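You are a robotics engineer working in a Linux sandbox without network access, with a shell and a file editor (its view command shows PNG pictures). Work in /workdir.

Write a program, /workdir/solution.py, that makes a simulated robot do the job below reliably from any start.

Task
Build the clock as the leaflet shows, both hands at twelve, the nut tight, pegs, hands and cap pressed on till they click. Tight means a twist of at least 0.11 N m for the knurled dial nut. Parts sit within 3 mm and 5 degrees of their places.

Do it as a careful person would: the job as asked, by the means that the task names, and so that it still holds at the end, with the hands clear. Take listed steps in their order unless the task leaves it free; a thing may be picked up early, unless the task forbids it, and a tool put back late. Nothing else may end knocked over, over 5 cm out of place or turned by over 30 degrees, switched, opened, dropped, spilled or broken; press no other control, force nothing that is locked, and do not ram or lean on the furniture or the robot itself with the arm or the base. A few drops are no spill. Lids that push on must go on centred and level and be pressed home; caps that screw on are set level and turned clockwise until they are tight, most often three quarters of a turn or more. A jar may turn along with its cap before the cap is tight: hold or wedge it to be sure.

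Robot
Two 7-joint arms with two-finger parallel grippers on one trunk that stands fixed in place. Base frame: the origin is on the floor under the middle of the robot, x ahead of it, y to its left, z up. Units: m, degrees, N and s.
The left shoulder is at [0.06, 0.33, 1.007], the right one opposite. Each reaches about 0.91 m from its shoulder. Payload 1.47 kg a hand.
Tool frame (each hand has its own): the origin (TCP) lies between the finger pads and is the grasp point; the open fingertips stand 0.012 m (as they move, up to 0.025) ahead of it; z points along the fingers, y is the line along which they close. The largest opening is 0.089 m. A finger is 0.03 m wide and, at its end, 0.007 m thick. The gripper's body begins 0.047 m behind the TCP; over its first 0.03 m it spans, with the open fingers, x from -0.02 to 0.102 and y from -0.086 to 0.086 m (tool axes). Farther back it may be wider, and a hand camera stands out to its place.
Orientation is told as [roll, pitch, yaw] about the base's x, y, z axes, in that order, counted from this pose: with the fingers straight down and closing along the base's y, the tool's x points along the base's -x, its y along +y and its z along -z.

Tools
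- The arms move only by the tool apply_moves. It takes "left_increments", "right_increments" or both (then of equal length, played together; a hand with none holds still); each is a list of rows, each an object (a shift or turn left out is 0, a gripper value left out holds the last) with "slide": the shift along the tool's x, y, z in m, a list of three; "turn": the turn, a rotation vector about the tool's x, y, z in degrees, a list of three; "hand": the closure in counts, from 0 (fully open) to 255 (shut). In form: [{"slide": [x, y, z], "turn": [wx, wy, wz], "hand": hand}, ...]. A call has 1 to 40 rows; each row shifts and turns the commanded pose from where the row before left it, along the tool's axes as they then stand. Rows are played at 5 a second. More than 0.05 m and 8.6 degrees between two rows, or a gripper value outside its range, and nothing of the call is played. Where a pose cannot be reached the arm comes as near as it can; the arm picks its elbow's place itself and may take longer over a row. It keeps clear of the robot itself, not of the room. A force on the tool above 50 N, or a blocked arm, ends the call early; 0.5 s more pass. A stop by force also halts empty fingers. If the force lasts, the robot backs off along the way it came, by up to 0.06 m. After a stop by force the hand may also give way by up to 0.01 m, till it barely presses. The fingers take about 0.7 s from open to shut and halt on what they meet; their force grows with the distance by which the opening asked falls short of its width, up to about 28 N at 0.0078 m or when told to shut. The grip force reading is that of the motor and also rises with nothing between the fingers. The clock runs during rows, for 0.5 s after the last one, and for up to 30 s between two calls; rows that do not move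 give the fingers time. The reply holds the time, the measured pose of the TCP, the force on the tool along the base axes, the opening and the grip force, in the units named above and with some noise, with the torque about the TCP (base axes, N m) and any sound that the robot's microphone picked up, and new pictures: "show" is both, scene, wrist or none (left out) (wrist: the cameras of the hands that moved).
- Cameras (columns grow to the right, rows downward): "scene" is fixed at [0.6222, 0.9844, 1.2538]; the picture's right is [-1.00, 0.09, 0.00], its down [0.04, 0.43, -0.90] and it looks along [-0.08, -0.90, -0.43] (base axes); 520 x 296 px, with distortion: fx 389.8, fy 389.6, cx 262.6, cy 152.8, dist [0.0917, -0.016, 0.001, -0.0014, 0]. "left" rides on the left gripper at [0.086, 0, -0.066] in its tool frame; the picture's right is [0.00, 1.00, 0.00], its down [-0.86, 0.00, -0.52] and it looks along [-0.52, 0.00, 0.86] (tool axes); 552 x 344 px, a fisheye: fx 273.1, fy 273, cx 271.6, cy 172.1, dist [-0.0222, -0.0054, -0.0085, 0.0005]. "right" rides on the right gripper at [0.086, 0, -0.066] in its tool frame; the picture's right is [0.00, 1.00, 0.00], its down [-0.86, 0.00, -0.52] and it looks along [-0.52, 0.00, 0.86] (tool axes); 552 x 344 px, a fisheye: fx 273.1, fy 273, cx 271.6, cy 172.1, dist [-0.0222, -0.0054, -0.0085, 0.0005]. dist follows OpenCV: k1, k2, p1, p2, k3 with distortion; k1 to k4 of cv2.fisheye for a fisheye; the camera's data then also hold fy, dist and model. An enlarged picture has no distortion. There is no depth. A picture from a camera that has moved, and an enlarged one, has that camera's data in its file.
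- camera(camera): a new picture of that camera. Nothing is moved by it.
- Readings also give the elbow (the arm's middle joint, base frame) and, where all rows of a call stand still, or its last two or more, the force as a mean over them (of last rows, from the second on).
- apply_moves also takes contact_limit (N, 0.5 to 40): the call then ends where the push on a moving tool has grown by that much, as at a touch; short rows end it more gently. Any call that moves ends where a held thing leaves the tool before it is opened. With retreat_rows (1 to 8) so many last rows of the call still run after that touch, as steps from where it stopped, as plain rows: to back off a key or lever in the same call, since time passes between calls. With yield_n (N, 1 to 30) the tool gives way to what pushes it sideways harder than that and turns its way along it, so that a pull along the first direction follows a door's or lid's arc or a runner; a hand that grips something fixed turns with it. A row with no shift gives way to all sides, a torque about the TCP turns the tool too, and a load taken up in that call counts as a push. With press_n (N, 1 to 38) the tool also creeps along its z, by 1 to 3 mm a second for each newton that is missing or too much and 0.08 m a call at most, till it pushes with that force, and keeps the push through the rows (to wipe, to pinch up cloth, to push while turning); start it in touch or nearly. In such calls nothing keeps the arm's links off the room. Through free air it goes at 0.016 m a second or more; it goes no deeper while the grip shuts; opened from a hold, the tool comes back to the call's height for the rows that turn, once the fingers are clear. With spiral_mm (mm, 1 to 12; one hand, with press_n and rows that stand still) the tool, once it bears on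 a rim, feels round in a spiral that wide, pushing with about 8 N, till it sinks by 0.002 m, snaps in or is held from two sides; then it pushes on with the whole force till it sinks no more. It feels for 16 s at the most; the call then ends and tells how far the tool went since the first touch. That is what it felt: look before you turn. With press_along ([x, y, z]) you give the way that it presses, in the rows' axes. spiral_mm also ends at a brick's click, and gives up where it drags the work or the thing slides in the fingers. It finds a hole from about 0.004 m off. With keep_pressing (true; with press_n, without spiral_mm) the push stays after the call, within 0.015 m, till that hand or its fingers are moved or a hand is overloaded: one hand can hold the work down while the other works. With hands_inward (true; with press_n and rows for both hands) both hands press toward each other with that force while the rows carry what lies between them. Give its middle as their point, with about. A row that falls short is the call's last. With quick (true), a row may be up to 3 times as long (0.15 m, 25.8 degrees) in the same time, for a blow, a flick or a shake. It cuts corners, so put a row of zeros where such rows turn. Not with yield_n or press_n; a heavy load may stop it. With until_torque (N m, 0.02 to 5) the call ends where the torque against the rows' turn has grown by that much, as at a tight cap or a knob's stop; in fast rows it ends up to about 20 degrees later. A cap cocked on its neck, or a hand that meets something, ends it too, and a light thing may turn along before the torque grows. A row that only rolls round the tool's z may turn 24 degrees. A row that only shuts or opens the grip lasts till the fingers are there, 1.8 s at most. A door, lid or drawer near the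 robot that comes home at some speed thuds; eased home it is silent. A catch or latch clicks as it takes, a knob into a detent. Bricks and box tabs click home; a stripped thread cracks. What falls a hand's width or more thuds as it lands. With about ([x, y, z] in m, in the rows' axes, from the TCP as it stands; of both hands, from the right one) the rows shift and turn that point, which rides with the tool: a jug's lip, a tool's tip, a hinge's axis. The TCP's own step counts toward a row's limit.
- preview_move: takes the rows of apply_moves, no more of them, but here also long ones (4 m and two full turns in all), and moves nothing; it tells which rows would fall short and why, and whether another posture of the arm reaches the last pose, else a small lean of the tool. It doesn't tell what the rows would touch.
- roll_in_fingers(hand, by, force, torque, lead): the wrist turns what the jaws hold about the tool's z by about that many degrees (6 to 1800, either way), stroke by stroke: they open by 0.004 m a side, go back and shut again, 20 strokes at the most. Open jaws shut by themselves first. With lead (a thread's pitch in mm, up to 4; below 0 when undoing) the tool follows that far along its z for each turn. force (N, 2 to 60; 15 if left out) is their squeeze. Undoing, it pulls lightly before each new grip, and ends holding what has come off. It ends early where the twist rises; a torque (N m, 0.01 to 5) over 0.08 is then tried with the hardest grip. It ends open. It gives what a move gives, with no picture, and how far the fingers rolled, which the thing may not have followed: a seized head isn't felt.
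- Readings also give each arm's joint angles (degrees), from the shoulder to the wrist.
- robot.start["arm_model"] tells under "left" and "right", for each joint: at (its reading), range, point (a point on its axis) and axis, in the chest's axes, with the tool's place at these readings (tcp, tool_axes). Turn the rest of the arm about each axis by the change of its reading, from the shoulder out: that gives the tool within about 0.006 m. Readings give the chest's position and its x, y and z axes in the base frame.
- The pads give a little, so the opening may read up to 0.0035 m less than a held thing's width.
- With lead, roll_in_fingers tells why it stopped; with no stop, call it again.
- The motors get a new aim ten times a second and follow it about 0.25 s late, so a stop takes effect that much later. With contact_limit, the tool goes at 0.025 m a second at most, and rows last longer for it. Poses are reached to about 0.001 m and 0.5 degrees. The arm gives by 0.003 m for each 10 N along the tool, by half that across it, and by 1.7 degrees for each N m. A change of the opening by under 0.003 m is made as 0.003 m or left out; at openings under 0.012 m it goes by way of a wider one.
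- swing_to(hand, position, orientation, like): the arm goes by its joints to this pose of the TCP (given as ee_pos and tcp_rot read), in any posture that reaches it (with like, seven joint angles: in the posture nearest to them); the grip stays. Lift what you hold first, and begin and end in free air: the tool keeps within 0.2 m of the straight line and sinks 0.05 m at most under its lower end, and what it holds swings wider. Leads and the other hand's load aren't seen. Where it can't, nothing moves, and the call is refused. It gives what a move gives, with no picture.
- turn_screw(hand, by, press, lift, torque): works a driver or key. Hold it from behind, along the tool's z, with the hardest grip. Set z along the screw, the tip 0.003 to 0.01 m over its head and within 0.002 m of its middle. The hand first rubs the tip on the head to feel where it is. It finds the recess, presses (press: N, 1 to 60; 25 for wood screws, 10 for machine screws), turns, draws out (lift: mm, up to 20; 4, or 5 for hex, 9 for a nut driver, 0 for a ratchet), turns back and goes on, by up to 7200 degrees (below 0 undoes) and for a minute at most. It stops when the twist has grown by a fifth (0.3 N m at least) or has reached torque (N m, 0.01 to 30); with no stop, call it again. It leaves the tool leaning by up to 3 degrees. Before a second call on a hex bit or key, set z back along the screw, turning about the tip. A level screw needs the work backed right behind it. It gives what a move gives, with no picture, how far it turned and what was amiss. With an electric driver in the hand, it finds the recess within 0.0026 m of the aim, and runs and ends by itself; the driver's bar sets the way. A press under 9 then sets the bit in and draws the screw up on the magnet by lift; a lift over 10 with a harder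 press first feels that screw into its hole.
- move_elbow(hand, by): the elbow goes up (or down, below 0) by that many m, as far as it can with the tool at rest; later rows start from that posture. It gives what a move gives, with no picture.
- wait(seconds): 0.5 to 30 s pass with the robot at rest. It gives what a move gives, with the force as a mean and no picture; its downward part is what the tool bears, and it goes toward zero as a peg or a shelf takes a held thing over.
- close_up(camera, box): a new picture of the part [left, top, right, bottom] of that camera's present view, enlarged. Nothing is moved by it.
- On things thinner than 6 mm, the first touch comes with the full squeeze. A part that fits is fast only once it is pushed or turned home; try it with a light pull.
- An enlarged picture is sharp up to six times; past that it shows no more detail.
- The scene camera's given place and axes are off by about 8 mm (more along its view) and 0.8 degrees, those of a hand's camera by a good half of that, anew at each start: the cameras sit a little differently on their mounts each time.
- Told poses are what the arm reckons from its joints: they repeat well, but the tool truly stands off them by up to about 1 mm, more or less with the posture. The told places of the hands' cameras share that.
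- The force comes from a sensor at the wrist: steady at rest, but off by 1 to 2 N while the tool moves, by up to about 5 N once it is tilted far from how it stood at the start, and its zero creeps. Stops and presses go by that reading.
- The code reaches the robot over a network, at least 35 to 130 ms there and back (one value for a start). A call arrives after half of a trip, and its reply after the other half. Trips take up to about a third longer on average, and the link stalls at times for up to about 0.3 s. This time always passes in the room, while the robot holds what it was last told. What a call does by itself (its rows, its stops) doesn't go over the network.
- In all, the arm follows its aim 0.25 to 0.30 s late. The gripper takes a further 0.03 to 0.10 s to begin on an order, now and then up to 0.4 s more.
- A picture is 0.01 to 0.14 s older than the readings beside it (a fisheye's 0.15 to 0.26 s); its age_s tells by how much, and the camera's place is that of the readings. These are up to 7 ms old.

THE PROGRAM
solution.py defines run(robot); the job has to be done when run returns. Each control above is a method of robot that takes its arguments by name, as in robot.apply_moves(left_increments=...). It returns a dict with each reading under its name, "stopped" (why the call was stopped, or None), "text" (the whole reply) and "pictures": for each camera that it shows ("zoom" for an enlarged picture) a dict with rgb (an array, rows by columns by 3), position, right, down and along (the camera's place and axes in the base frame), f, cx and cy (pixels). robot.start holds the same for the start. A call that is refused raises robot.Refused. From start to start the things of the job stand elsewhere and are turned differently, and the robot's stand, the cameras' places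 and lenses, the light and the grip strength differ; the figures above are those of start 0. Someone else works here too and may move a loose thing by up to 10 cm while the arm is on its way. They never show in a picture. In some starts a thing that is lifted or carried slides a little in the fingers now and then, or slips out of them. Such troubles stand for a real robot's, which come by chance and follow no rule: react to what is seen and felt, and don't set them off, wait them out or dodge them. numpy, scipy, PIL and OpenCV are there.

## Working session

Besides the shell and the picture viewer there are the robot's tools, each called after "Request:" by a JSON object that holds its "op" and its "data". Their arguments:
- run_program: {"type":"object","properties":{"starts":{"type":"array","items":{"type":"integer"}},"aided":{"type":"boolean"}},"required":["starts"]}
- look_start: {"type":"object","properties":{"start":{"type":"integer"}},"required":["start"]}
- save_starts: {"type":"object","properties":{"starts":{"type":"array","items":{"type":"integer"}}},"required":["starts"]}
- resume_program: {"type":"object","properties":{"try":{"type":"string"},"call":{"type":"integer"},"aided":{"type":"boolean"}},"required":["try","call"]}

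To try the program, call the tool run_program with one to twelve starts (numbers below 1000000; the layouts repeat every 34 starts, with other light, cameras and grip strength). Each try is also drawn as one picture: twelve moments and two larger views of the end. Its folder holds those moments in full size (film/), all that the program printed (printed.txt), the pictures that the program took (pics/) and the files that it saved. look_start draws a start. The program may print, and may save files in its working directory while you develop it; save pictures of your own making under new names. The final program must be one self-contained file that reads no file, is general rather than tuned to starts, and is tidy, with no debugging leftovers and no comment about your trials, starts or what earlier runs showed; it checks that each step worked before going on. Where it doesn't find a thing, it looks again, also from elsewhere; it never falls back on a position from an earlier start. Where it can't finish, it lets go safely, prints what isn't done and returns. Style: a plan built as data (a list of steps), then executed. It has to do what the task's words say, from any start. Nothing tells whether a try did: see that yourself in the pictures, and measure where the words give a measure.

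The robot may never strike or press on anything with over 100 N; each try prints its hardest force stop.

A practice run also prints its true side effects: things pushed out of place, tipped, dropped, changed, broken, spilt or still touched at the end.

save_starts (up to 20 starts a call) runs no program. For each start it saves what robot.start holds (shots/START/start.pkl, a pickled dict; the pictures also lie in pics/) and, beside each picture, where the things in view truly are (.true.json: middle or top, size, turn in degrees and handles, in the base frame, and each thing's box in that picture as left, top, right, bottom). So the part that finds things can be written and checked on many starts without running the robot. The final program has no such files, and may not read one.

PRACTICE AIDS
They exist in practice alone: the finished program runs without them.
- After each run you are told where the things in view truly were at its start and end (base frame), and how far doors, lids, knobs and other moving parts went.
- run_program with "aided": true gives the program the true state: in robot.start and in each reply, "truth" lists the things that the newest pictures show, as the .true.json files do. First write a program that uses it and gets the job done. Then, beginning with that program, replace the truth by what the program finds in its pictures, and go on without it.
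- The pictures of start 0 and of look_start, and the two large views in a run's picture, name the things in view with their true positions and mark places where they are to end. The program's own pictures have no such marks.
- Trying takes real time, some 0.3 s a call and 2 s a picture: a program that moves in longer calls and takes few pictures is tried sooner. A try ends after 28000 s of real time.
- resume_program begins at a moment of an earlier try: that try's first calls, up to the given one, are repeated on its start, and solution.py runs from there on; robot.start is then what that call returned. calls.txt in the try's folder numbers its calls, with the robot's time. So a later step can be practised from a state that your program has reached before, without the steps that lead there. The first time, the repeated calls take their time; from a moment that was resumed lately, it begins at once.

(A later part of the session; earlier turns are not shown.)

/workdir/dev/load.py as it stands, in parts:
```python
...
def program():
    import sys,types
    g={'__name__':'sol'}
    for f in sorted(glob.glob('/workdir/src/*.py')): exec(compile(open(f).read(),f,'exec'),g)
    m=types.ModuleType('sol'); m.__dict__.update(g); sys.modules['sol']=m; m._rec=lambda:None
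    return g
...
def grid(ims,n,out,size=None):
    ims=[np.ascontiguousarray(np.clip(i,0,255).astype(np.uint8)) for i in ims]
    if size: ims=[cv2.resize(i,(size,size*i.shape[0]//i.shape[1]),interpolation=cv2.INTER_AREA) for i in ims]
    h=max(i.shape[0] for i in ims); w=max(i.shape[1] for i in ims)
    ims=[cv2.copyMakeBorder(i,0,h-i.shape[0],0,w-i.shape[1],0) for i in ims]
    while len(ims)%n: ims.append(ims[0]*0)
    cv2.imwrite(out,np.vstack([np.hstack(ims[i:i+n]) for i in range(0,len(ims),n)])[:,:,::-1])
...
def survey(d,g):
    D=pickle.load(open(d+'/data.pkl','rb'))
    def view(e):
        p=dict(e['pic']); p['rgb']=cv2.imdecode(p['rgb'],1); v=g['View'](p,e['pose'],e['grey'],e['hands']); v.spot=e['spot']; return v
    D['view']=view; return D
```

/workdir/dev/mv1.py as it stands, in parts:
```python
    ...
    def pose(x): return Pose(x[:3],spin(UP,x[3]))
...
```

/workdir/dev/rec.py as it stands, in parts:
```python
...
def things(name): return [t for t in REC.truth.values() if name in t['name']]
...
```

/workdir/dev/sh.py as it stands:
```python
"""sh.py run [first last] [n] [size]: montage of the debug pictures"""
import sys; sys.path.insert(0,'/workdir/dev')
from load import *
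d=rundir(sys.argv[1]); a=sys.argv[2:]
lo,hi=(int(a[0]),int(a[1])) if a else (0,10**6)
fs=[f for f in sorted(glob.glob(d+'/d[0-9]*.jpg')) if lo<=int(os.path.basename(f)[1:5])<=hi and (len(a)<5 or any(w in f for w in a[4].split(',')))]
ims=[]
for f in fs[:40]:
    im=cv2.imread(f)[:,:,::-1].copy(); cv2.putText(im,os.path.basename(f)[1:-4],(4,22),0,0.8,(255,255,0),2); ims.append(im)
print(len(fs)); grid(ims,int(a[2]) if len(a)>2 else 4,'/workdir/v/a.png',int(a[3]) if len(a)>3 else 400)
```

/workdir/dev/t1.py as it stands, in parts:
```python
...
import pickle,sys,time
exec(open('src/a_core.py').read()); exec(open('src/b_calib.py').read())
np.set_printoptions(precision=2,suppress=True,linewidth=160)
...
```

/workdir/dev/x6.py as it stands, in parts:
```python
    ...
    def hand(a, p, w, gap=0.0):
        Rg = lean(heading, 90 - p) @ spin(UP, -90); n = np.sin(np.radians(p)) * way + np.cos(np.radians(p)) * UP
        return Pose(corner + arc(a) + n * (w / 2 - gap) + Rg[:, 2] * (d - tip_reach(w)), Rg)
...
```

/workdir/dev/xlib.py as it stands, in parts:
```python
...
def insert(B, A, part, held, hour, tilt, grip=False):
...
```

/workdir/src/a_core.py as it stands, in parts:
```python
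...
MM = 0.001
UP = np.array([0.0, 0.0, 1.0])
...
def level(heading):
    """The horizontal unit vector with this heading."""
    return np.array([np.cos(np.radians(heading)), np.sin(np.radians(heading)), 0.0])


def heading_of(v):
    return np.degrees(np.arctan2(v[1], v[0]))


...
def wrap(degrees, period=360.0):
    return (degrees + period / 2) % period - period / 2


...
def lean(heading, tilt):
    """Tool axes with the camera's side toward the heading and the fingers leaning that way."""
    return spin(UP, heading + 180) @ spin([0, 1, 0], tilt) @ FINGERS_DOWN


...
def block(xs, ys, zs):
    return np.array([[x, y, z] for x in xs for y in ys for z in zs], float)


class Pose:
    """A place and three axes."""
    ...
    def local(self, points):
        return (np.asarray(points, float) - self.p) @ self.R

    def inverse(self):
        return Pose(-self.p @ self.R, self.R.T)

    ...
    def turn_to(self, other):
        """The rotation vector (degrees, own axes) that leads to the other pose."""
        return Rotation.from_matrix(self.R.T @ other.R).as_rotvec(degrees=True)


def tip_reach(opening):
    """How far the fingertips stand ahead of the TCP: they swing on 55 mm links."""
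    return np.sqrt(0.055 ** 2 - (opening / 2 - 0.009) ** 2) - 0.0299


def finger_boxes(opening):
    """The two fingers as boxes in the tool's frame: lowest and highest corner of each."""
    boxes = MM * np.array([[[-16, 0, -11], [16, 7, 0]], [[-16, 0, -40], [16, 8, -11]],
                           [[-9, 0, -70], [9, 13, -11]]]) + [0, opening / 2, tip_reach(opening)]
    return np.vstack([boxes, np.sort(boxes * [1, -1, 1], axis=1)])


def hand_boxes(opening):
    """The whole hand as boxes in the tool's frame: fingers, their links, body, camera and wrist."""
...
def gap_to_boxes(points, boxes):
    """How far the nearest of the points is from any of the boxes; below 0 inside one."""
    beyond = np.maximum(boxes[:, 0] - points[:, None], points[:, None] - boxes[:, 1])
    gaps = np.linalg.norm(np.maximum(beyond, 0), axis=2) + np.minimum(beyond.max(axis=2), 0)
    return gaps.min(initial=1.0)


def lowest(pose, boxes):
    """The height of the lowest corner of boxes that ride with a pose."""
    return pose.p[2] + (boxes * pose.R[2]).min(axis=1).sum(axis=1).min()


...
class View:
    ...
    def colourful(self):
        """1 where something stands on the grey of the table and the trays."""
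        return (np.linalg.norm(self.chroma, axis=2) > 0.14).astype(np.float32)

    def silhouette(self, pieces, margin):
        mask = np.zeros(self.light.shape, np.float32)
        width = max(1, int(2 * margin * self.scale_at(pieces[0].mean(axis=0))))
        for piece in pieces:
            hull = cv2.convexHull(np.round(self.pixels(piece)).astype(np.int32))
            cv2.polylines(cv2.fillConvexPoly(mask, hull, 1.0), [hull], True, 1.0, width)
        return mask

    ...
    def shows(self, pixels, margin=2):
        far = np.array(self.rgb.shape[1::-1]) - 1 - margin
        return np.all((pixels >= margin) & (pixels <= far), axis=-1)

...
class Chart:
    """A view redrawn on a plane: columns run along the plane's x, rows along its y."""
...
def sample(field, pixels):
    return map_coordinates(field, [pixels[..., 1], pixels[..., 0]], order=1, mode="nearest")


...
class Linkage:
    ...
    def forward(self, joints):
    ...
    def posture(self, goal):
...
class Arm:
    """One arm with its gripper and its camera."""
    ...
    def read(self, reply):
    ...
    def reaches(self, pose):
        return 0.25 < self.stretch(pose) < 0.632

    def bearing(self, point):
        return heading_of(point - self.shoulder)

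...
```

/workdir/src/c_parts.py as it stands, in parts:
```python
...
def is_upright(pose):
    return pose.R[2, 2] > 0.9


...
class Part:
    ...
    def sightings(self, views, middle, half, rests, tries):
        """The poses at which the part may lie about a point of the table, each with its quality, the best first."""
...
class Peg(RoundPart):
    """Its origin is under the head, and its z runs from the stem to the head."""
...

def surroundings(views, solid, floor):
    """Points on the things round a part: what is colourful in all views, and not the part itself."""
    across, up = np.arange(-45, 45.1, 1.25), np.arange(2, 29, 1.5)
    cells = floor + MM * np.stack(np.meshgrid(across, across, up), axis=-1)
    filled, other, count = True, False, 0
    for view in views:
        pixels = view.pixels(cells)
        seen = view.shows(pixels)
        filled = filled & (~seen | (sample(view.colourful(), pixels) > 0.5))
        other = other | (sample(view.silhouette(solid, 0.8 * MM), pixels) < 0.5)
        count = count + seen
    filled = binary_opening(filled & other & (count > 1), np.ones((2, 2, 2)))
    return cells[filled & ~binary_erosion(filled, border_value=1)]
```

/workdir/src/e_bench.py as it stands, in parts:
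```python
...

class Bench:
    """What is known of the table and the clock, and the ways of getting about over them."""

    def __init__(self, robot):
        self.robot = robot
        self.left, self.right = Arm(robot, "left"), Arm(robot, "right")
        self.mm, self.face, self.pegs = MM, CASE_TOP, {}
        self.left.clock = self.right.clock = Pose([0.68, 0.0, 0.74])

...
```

View /workdir/v/a.png

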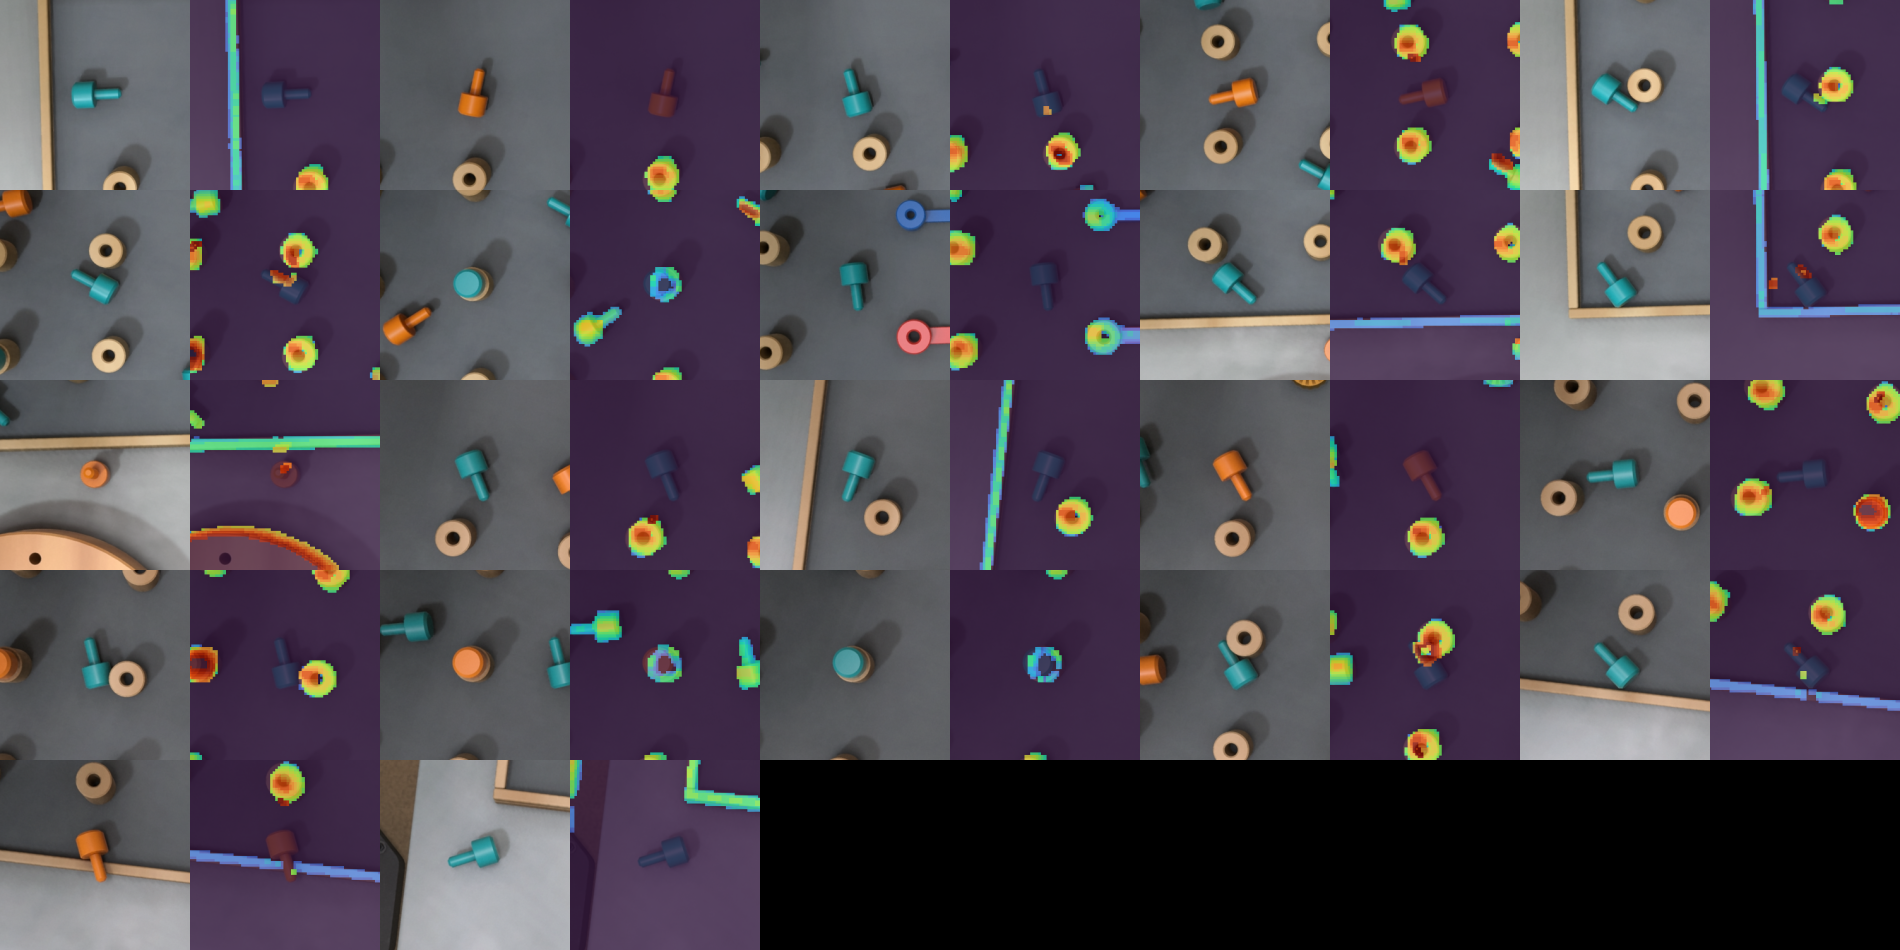

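```bash
cd /workdir && python - <<'E'
s=open('src/c_parts.py').read()
s=s[:s.index('def surroundings(')].rstrip('\n')+'\n'
open('src/c_parts.py','w').write(s)
open('src/d_grips.py','w').write('''

# ---------------------------------------------------------------- choosing a grip

def surroundings(views, solid, floor):
    """Points on the things round a part: what is colourful in all views, and not the part itself."""
    across, up = np.arange(-45, 45.1, 1.25), np.arange(2, 29, 1.5)
    cells = floor + MM * np.stack(np.meshgrid(across, across, up), axis=-1)
    filled, count = sample(views[-1].silhouette(solid, 0.8 * MM), views[-1].pixels(cells)) < 0.5, 0
    for view in views:
        pixels = view.pixels(cells)
        filled &= ~view.shows(pixels) | (sample(view.colourful(), pixels) > 0.5)
        count = count + view.shows(pixels)
    filled = binary_opening(filled & (count > 1), np.ones((2, 2, 2)))
    return cells[filled & ~binary_erosion(filled)]


def pinch(point, heading, tilt, width, back=None):
    """The tool's pose at which the pads' lower corners stand either side of a point, so far behind it."""
    R = lean(heading, tilt)
    back = 3 * MM * np.cos(np.radians(2 * tilt)) if back is None else back
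    lift = 31 * MM * np.sin(np.radians(max(-tilt, 0)))
    return Pose(point - back * level(heading) + lift * UP - R @ [-15 * MM, 0.0, tip_reach(width)], R)


class Grip:
    """A way to hold a part: its pose in the tool's frame, its width there, and how awkward that is."""

    def __init__(self, part, pose, tool, width, room, cost=0.0, tips=False):
        self.part, self.held, self.width = part, tool.inverse() @ pose, width
        self.opening, self.cost, self.tips = width + room, cost, tips

    def tool(self, pose):
        """Where the tool is when the part has this pose."""
        return pose @ self.held.inverse()


ROOMS = ((9 * MM, 0.0), (4.5 * MM, 0.5))


def upright_grips(part, pose, heading, lows, tilts):
    """Grips across a part that stands as it is to end; lows and tilts are listed from the best on."""
    width = part.width * part.mm
    return [Grip(part, pose, pinch(pose.p + low * MM * UP, heading + turn, tilt, width), width, room,
                 cost + abs(turn) / 100 + 0.3 * lows.index(low) + 0.2 * tilts.index(tilt))
            for turn in range(-80, 81, 20) for low in lows for tilt in tilts for room, cost in ROOMS]


def stem_grips(peg, pose):
    """Grips on the stem of a lying peg that leave its head free for the other hand."""
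    width, heading = 4.7 * peg.mm, heading_of(pose.R[:, 2])
    return [Grip(peg, pose, pinch(pose.p - below * peg.mm * UP, heading, 0, width, (31 + gap) * MM),
                 width, 0.8 * room, cost + 0.15 * gap + 0.3 * (below < 4))
            for gap in (2.5, 5) for below in (4.6, 2.2) for room, cost in ROOMS]


def loose_grips(part, pose, bearing):
    """Grips that do to carry a round part to a free place; some of them can tip it over there."""
    solid = np.vstack(part.solid(pose))
    along, ways = pose.local(solid)[:, 2], []
    middle, width = pose([0, 0, part.height / 2 * part.mm]), part.width * part.mm
    if abs(pose.R[2, 2]) < 0.7:
        axis, floor = heading_of(pose.R[:, 2]), solid[:, 2].min()
        ways += [(middle, floor, axis + turn, width, turn == 0) for turn in (0, 180)]
        ways += [(pose([0, 0, (along.min() + along.max()) / 2]), floor, axis + turn, np.ptp(along), False)
                 for turn in (90, 270)]
    else:
        for heading in bearing + np.arange(0, 360, 20):
            ways += [(middle, middle[2] - part.height / 2 * part.mm, heading, width, True)]
            if isinstance(part, Peg) and not is_upright(pose):
                ways += [(pose.p, pose.p[2], heading, 4.7 * part.mm, True)]
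    stances = [(0, 15), (0, 4), (0, 27), (-5, 4), (25, 3), (45, 0)]
    return [Grip(part, pose, pinch(np.r_[point[:2], floor + low * MM], heading, tilt, width, back * MM), width, room,
                 cost + abs(wrap(heading - bearing)) / 400 + abs(back - 15) / 50 + abs(tilt) / 80 + low / 8,
                 tips and tilt < 0)
            for point, floor, heading, width, tips in ways for tilt, back in stances
            for low in ((1.2, 3.2, 5.5) if tilt >= 0 else (1.0,)) for room, cost in ROOMS]


def clearance(tool, opening, things):
    """How far the hand stays from the nearest of the points."""
    boxes, points = hand_boxes(opening), tool.local(things)
    low = np.array([lowest(tool, box[None]) for box in boxes]) < things[:, 2].max(initial=0) + 5 * MM
    return gap_to_boxes(points, boxes[low])


def best_grip(arm, grips, pose, things, least):
    """The grip within reach that keeps best clear of the things, if by the least gap; else None."""
    best, most = None, -np.inf
    for grip in sorted(grips, key=lambda grip: grip.cost):
        if 2.0 - grip.cost <= most:
            break
        if arm.reaches(grip.tool(pose)):
            gap = clearance(grip.tool(pose), grip.opening, things)
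            worth = min(gap / MM, 2.0) - grip.cost
            if gap >= least and worth > most and arm.can_take(grip.tool(pose)):
                best, most = grip, worth
    return best
''')
s=open('src/a_core.py').read()
s=s.replace('''    def bearing(self, point):''','''    def can_take(self, pose):
        """Whether the joints allow the pose, which is slower to tell than the reach."""
        tool = self.linkage.forward(np.radians(self.linkage.posture(pose)))[0]
        return np.linalg.norm(tool.p - pose.p) < MM and np.linalg.norm(tool.turn_to(pose)) < 0.5

    def bearing(self, point):''')
open('src/a_core.py','w').write(s)
E
cat > dev/p2.py <<'E'
import sys,time; sys.path.insert(0,'/workdir/dev')
from load import *
g=program(); globals().update({k:v for k,v in g.items() if k!='__name__'}); np.set_printoptions(precision=1,suppress=True,linewidth=170)
ims=[]
class Rb: start=pickle.load(open('/workdir/shots/0/start.pkl','rb'))
A=Arm(Rb,'right'); print(np.degrees(A.linkage.limits).T)
for d in sys.argv[1:]:
    D=survey(d,g); u=D['mm']; z0=D['clock'].p[2]
    for t,es in D['near']:
        vs=[D['view'](e) for e in es]; part=Peg(u,t['name'].split()[0])
        S=part.sightings(vs,np.r_[t['centre'][:2],z0],0.02,part.rests,3); pose,q=S[0]; t1=time.time()
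        if is_upright(pose): continue
        low=np.vstack(part.solid(pose))[:,2].min(); floor=np.r_[pose.p[:2],low]
        ob=surroundings(vs,part.solid(pose),floor); G=None; kind='stem'
        if abs(pose.R[2,2])<0.3: G=best_grip(A,stem_grips(part,pose),pose,ob,0.5*MM)
        if G is None: G=best_grip(A,loose_grips(part,pose,A.bearing(pose.p)),pose,ob,-2*MM); kind='loose'
        T=G.tool(pose); gap=clearance(T,G.opening,ob)
        print(kind,'gap %.1f cost %.2f'%(gap*1000,G.cost),A.linkage.posture(T),'%.1f s'%(time.time()-t1))
        ch=Chart(vs[-1],Pose(floor+6*MM*UP),0.045,0.3*MM); im=np.clip(ch.rgb,0,255).astype(np.uint8)
        for b in finger_boxes(G.opening)[[0,3]]:
            c=ch.cells(T(block(b[:,0],b[:,1],b[1:,2])))[[0,1,3,2]].astype(np.int32); cv2.polylines(im,[c],True,(255,255,0) if kind=='stem' else (255,0,255),2)
        ims+=[im]
grid(ims,10,'/workdir/v/a.png',190)
E
python dev/p2.py runs/033_start8 runs/033_start2
```

```text
[[-175. -116. -175.   -3. -175.  -95. -175.]
 [ 175.  118.  175.  181.  175.  178.  175.]]Traceback (most recent call last):
  File "/workdir/dev/p2.py", line 15, in <module>
    if abs(pose.R[2,2])<0.3: G=best_grip(A,stem_grips(part,pose),pose,ob,0.5*MM)
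                                           ~~~~~~~~~~^^^^^^^^^^^
  File "/workdir/src/d_grips.py", line 52, in stem_grips
    return [Grip(peg, pose, pinch(pose.p - below * peg.mm * UP, heading, 0, width, (31 + gap) * MM),
                            ~~~~~^^^^^^^^^^^^^^^^^^^^^^^^^^^^^^^^^^^^^^^^^^^^^^^^^^^^^^^^^^^^^^^^^^
TypeError: pinch() takes 4 positional arguments but 5 were given
```

View /workdir/v/a.png

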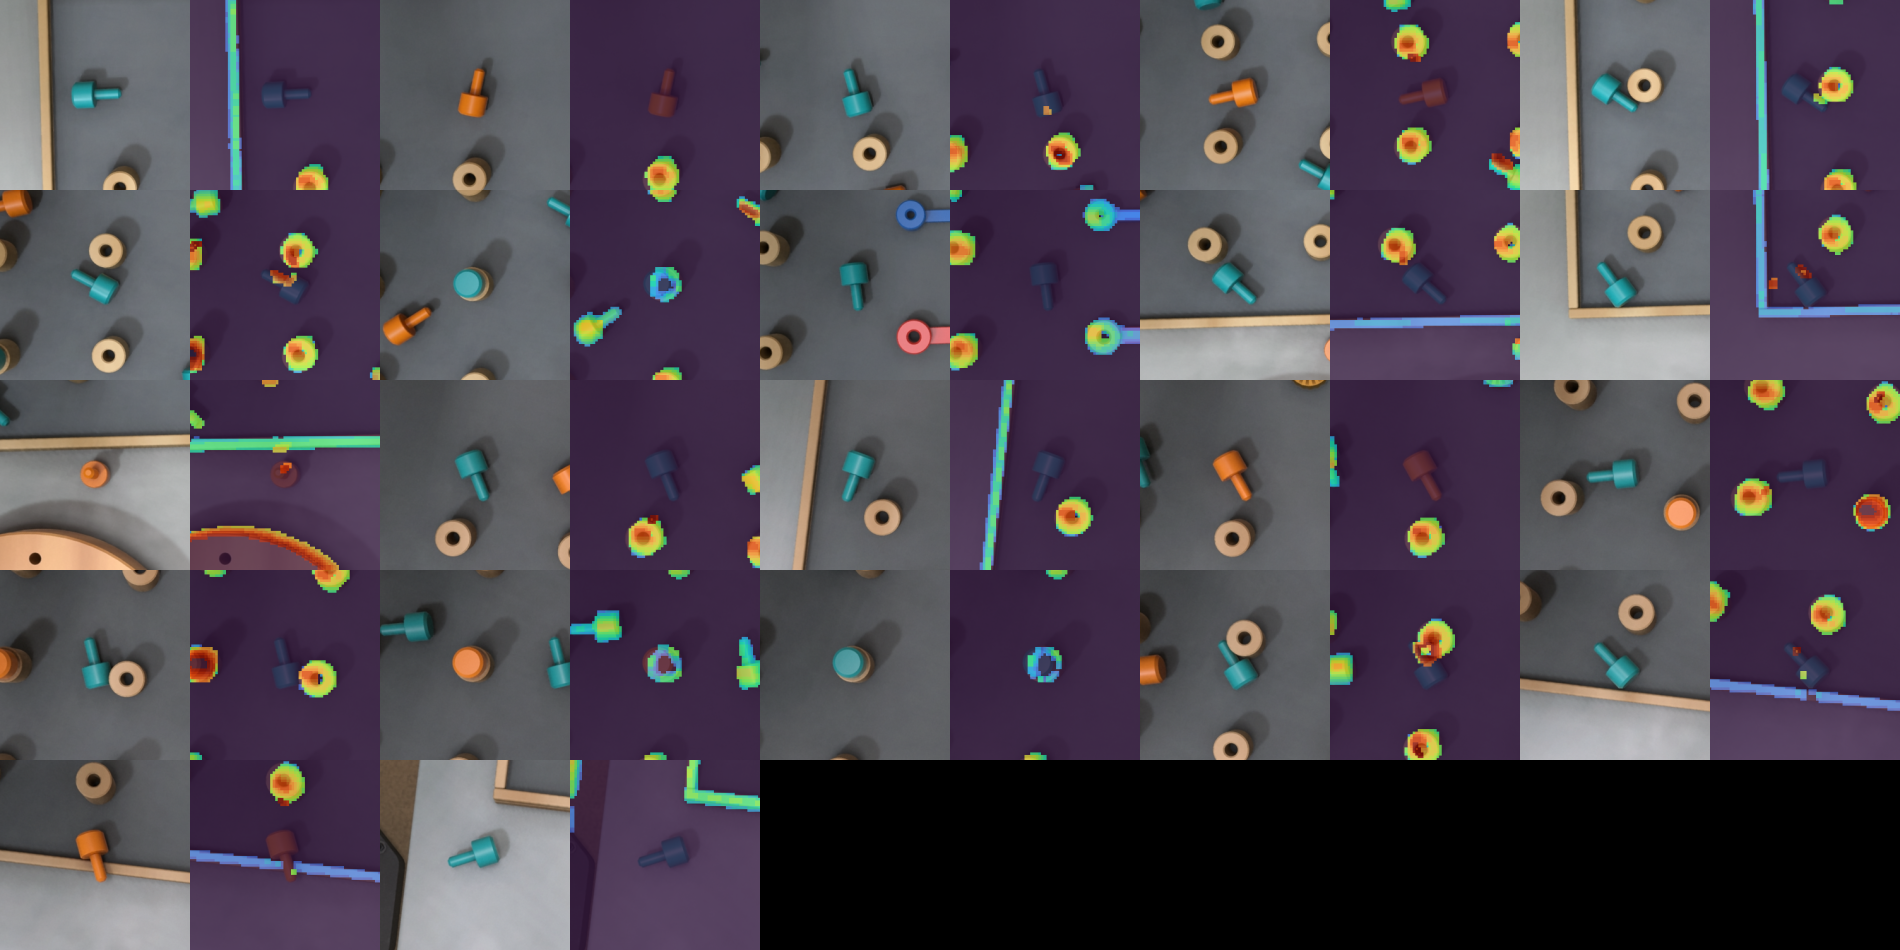

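```bash
cd /workdir && python - <<'E'
s=open('src/e_bench.py').read()
s=s[:s.index('def pinch(')]+s[s.index('class Bench'):]
open('src/e_bench.py','w').write(s)
E
rm v/a.png; python dev/p2.py runs/033_start8 runs/033_start2
```

```text
[[-175. -116. -175.   -3. -175.  -95. -175.]
 [ 175.  118.  175.  181.  175.  178.  175.]]
loose gap 10.7 cost 0.37 [ -3.2  24.7  -0.2 118.7   0.1  36.6  -0.9] 0.4 s
stem gap 31.3 cost 0.38 [  -4.1   44.2   -0.2   85.2    0.2   50.6 -106.3] 0.1 s
stem gap 22.9 cost 0.38 [ -3.4  31.8  -0.  106.8  -0.   41.4 -77.9] 0.1 s
loose gap 1.9 cost 0.33 [  3.8  34.8  -0.2 101.7   0.2  43.5 -74. ] 0.1 s
loose gap -1.0 cost 0.53 [  6.6  25.1  -0.2 118.    0.1  36.9  61.3] 0.2 s
loose gap 7.5 cost 0.54 [ 6.  43.4 -0.2 86.7  0.2 49.9 67.5] 0.1 s
loose gap 7.9 cost 0.33 [ 10.1  54.8  -0.   66.4  -0.   58.8 -71.8] 0.1 s
loose gap 2.3 cost 1.30 [ 16.4  31.6   0.3 113.5  40.5  15.6 -62.3] 0.3 s
loose gap 0.5 cost 1.38 [ 24.3  24.4  -0.2 121.2 -47.1  29.9 100.8] 0.2 s
loose gap 1.7 cost 0.46 [ 18.9  61.3  -0.2  52.7  -1.6  70.7 -18.5] 0.7 s
loose gap 4.9 cost 0.30 [  9.5  32.8  -0.  105.3  -0.   41.9 -59.2] 0.1 s
loose gap 3.0 cost 1.11 [ 10.2  21.4  -0.2 123.2   0.1  35.4  80.4] 0.2 s
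loose gap 7.1 cost 0.28 [  9.6  40.6  -0.2  91.6   0.2  47.8 -51.8] 0.1 s
loose gap 1.7 cost 0.71 [ 17.3  29.1  -0.  111.4  -0.   39.4  23. ] 0.2 s
stem gap 4.2 cost 0.38 [ 15.7  38.9  -0.2  94.6   0.2  46.5 -61. ] 0.1 s
loose gap 1.4 cost 0.29 [ 24.6  35.8  -0.2 100.    0.2  44.2  55.7] 0.1 s
loose gap 0.9 cost 2.00 [  22.3   46.     0.2   81.3   25.    65.5 -126.8] 0.3 s
loose gap 1.8 cost 0.50 [29.5 50.8 -0.  73.5 -0.  55.7 46.6] 0.1 s
stem gap 11.3 cost 0.38 [ 40.6  27.9  -0.3 114.7   0.2  37.4  57.5] 0.1 s
```

View /workdir/v/a.png

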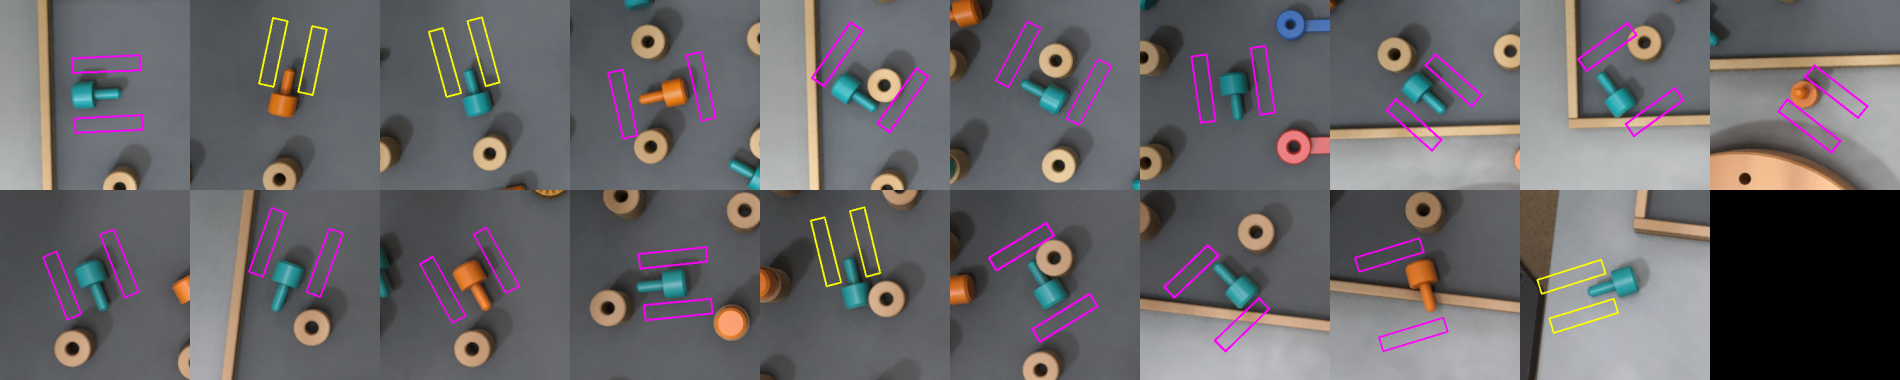

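```bash
cd /workdir && head -4 runs/020_start11/log.txt | cut -c1-200; grep -n "placed\|in clock" -A1 runs/016_start11/log.txt | cut -c1-200; cut -c1-170 runs/021_start11/log.txt | head -32; grep "thread\|pin\|sleeve" -A1 runs/028_start11/log.txt | cut -c1-170; cut -c1-170 runs/017_start11/log.txt; python dev/sh.py 017 0 9999 6 300
```

```text
[3 134s] ram p [681.1, 7.5, 787.4] F [0.7, -0.1, 1.9] w 13.3 None []
[3 134s] [0.16, -0.11, -0.66]
[4 135s] SAVED rub call 101
[6 139s] [  0.7043   0.3333   0.7839   0.0655 -25.5845] 59.66332468020021
11:[20 86s] placed p [676.8, 7.3, 778.6] F [0.3, -0.7, 0.4] w 57.6 stopped in row 10 (left hand): the force on the tool changed by as much as was asked; the commanded pose now lies on the row's line, 
12-[20 86s] [0.8, -0.13, 1.02]
--
16:[26 92s] in clock ([0.46, 0.12, 6.13], [-0.0, 0.0, -0.2])
17-[26 92s] SAVED mov call 76
[2 163s] True ([680.4, 8.09, 737.11], [0.0, 0.0, 2.8]) ([680.94, 7.61, 737.3], [0.0, 0.0, 2.6])
[3 167s] [ 35.6  59.1  17.3 110.7  44.1 -81.9  72.1]
[4 167s] dial fit 12 rms 0.05 ([683.38, 7.94, 809.95], [0.2, 11.2, 2.8])
[4 167s] ([2.7, 0.27, -1.11], [0.1, 1.0, 0.4])
[7 170s] dial fit 12 rms 0.04 ([680.48, 8.36, 804.55], [0.1, 9.7, 2.8])
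[7 170s] ([-0.02, 0.36, 0.5], [-0.0, -0.0, -0.0])
[8 172s] pin p [573.8, 11.9, 809.3] F [0.8, -1.6, -1.2] w 4.3 None []
[14 177s] dial fit 12 rms 0.04 ([679.43, 7.53, 789.88], [-0.1, 9.9, 2.8])
[14 177s] ([-0.99, -0.51, 52.77], [-0.1, 9.9, 0.0])
[14 177s] lowest 0.008861800828274147
[15 180s] bush p [574.1, 12.4, 796.2] F [0.6, -1.7, -0.5] w 4.0 None []
[15 180s] [0.69, 0.82, -0.03]
[16 180s] dial fit 11 rms 0.04 ([681.01, 8.62, 776.83], [-0.0, 9.9, 2.7])
[16 180s] ([0.64, 0.5, 39.72], [-0.0, 9.9, -0.1])
[16 180s] corner [-100.94, 4.56, 25.14]
[17 182s] lay p [574.0, 12.6, 797.6] F [0.7, -1.3, -0.4] w 10.1 None []
[18 182s] dial fit 11 rms 0.04 ([681.12, 8.47, 775.51], [0.6, 8.9, 2.6])
[18 182s] ([0.74, 0.35, 38.4], [0.6, 8.9, -0.2])
[19 184s] lay p [577.5, 11.8, 797.8] F [1.1, -1.3, -0.6] w 22.0 None []
[20 184s] dial fit 11 rms 0.03 ([681.09, 8.12, 772.33], [0.2, 6.6, 2.9])
[20 184s] ([0.69, -0.0, 35.22], [0.2, 6.6, 0.1])
[21 186s] lay p [581.7, 12.6, 791.1] F [0.9, -1.2, -0.2] w 36.0 None []
[22 186s] dial fit 11 rms 0.04 ([680.85, 8.56, 766.13], [0.3, 2.1, 2.5])
[22 186s] ([0.47, 0.45, 29.02], [0.3, 2.1, -0.2])
[23 188s] lay p [586.4, 12.2, 781.9] F [0.9, -1.1, 0.0] w 43.9 None []
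[24 188s] dial fit 10 rms 0.03 ([680.94, 8.3, 763.34], [0.2, 0.0, 2.7])
[24 188s] ([0.55, 0.19, 26.23], [0.2, 0.0, -0.1])
[27 194s] dial fit 11 rms 0.03 ([680.98, 8.34, 763.37], [0.2, -0.1, 2.7])
[27 194s] ([0.59, 0.23, 26.26], [0.2, -0.1, -0.1])
[27 194s] SAVED dial call 142
[155 402s] sleeve [-0.23, 0.36] 0.7154471544715447
[157 406s] pin p [679.7, 8.1, 816.6] F [0.7, 0.0, 0.2] w 22.3 []
[159 409s] thread p [679.3, 7.5, 799.1] F [0.3, -0.2, -0.1] w 22.3 []
[159 409s] [-0.49, -0.47, -0.11]
--
[182 440s] sleeve [-1.03, 0.75] 0.7657657657657657
[184 443s] pin p [678.6, 7.3, 820.0] F [0.5, -0.8, -0.3] w 20.5 []
[188 449s] thread p [677.9, 7.3, 802.7] F [0.4, -0.5, 0.0] w 20.5 ['stopped in row 12 (right hand): the force on the tool changed by as much as was asked']
[188 449s] [-0.65, -0.23, 2.53]
[36 133s] [(36, 28, 35.6, 27.7, 27.7), (36, 26, 35.6, 26.3, 26.3), (36, 24, 35.6, 24.5, 24.5), (30, 26, 29.5, 26.3, 26.3), (30, 24, 29.5, 24.5, 24.5), (22, 14, 21.6, 13.7
[38 136s] found rubber washer ([544.9, 330.29, 753.23], [0.0, 0.0, -0.0]) 0.9661016949152542
[40 140s] close ([544.12, 330.65, 753.25], [0.0, 0.0, -0.1]) 1.0
[41 142s] down p [538.6, 330.3, 779.3] F [0.7, -0.8, -0.2] w 33.1 None []
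[42 143s] shut p [538.6, 330.3, 779.3] F [0.7, -0.8, -0.3] w 26.3 None []
[42 143s] 0.2
[43 143s] in hand ([0.39, -0.42, 0.11], [0.0, 0.7, 0.0]) 1.0
[45 147s] up p [538.3, 330.6, 841.3] F [0.7, -0.5, -0.5] w 26.3 None []
[47 150s] in hand ([0.0, 0.0, 0.0], [0.0, 0.0, 0.0]) 0.0
[49 152s] tip [0.08, -0.62, 1.92] 0.935064935064935
[57 162s] thread p [675.5, 10.8, 806.5] F [0.6, -0.7, -0.1] w 26.3 None []
[65 168s] in hand ([-0.76, 0.06, 0.01], [0.0, -0.0, -0.0]) 0.0196078431372549
[66 168s] tip [0.28, -0.04, 1.86] 0.9864864864864865
[67 171s] thread p [675.1, 11.6, 791.5] F [0.9, -0.7, 0.3] w 26.3 None []
[67 171s] [-0.53, 1.21, 4.55]
[68 171s] in hand ([0.0, 0.0, 0.0], [0.0, 0.0, 0.0]) 0.0
[72 176s] close ([680.05, 9.35, 761.69], [-0.0, -0.0, 0.1]) 0.13008130081300814
[72 176s] SAVED rub call 148
8
```

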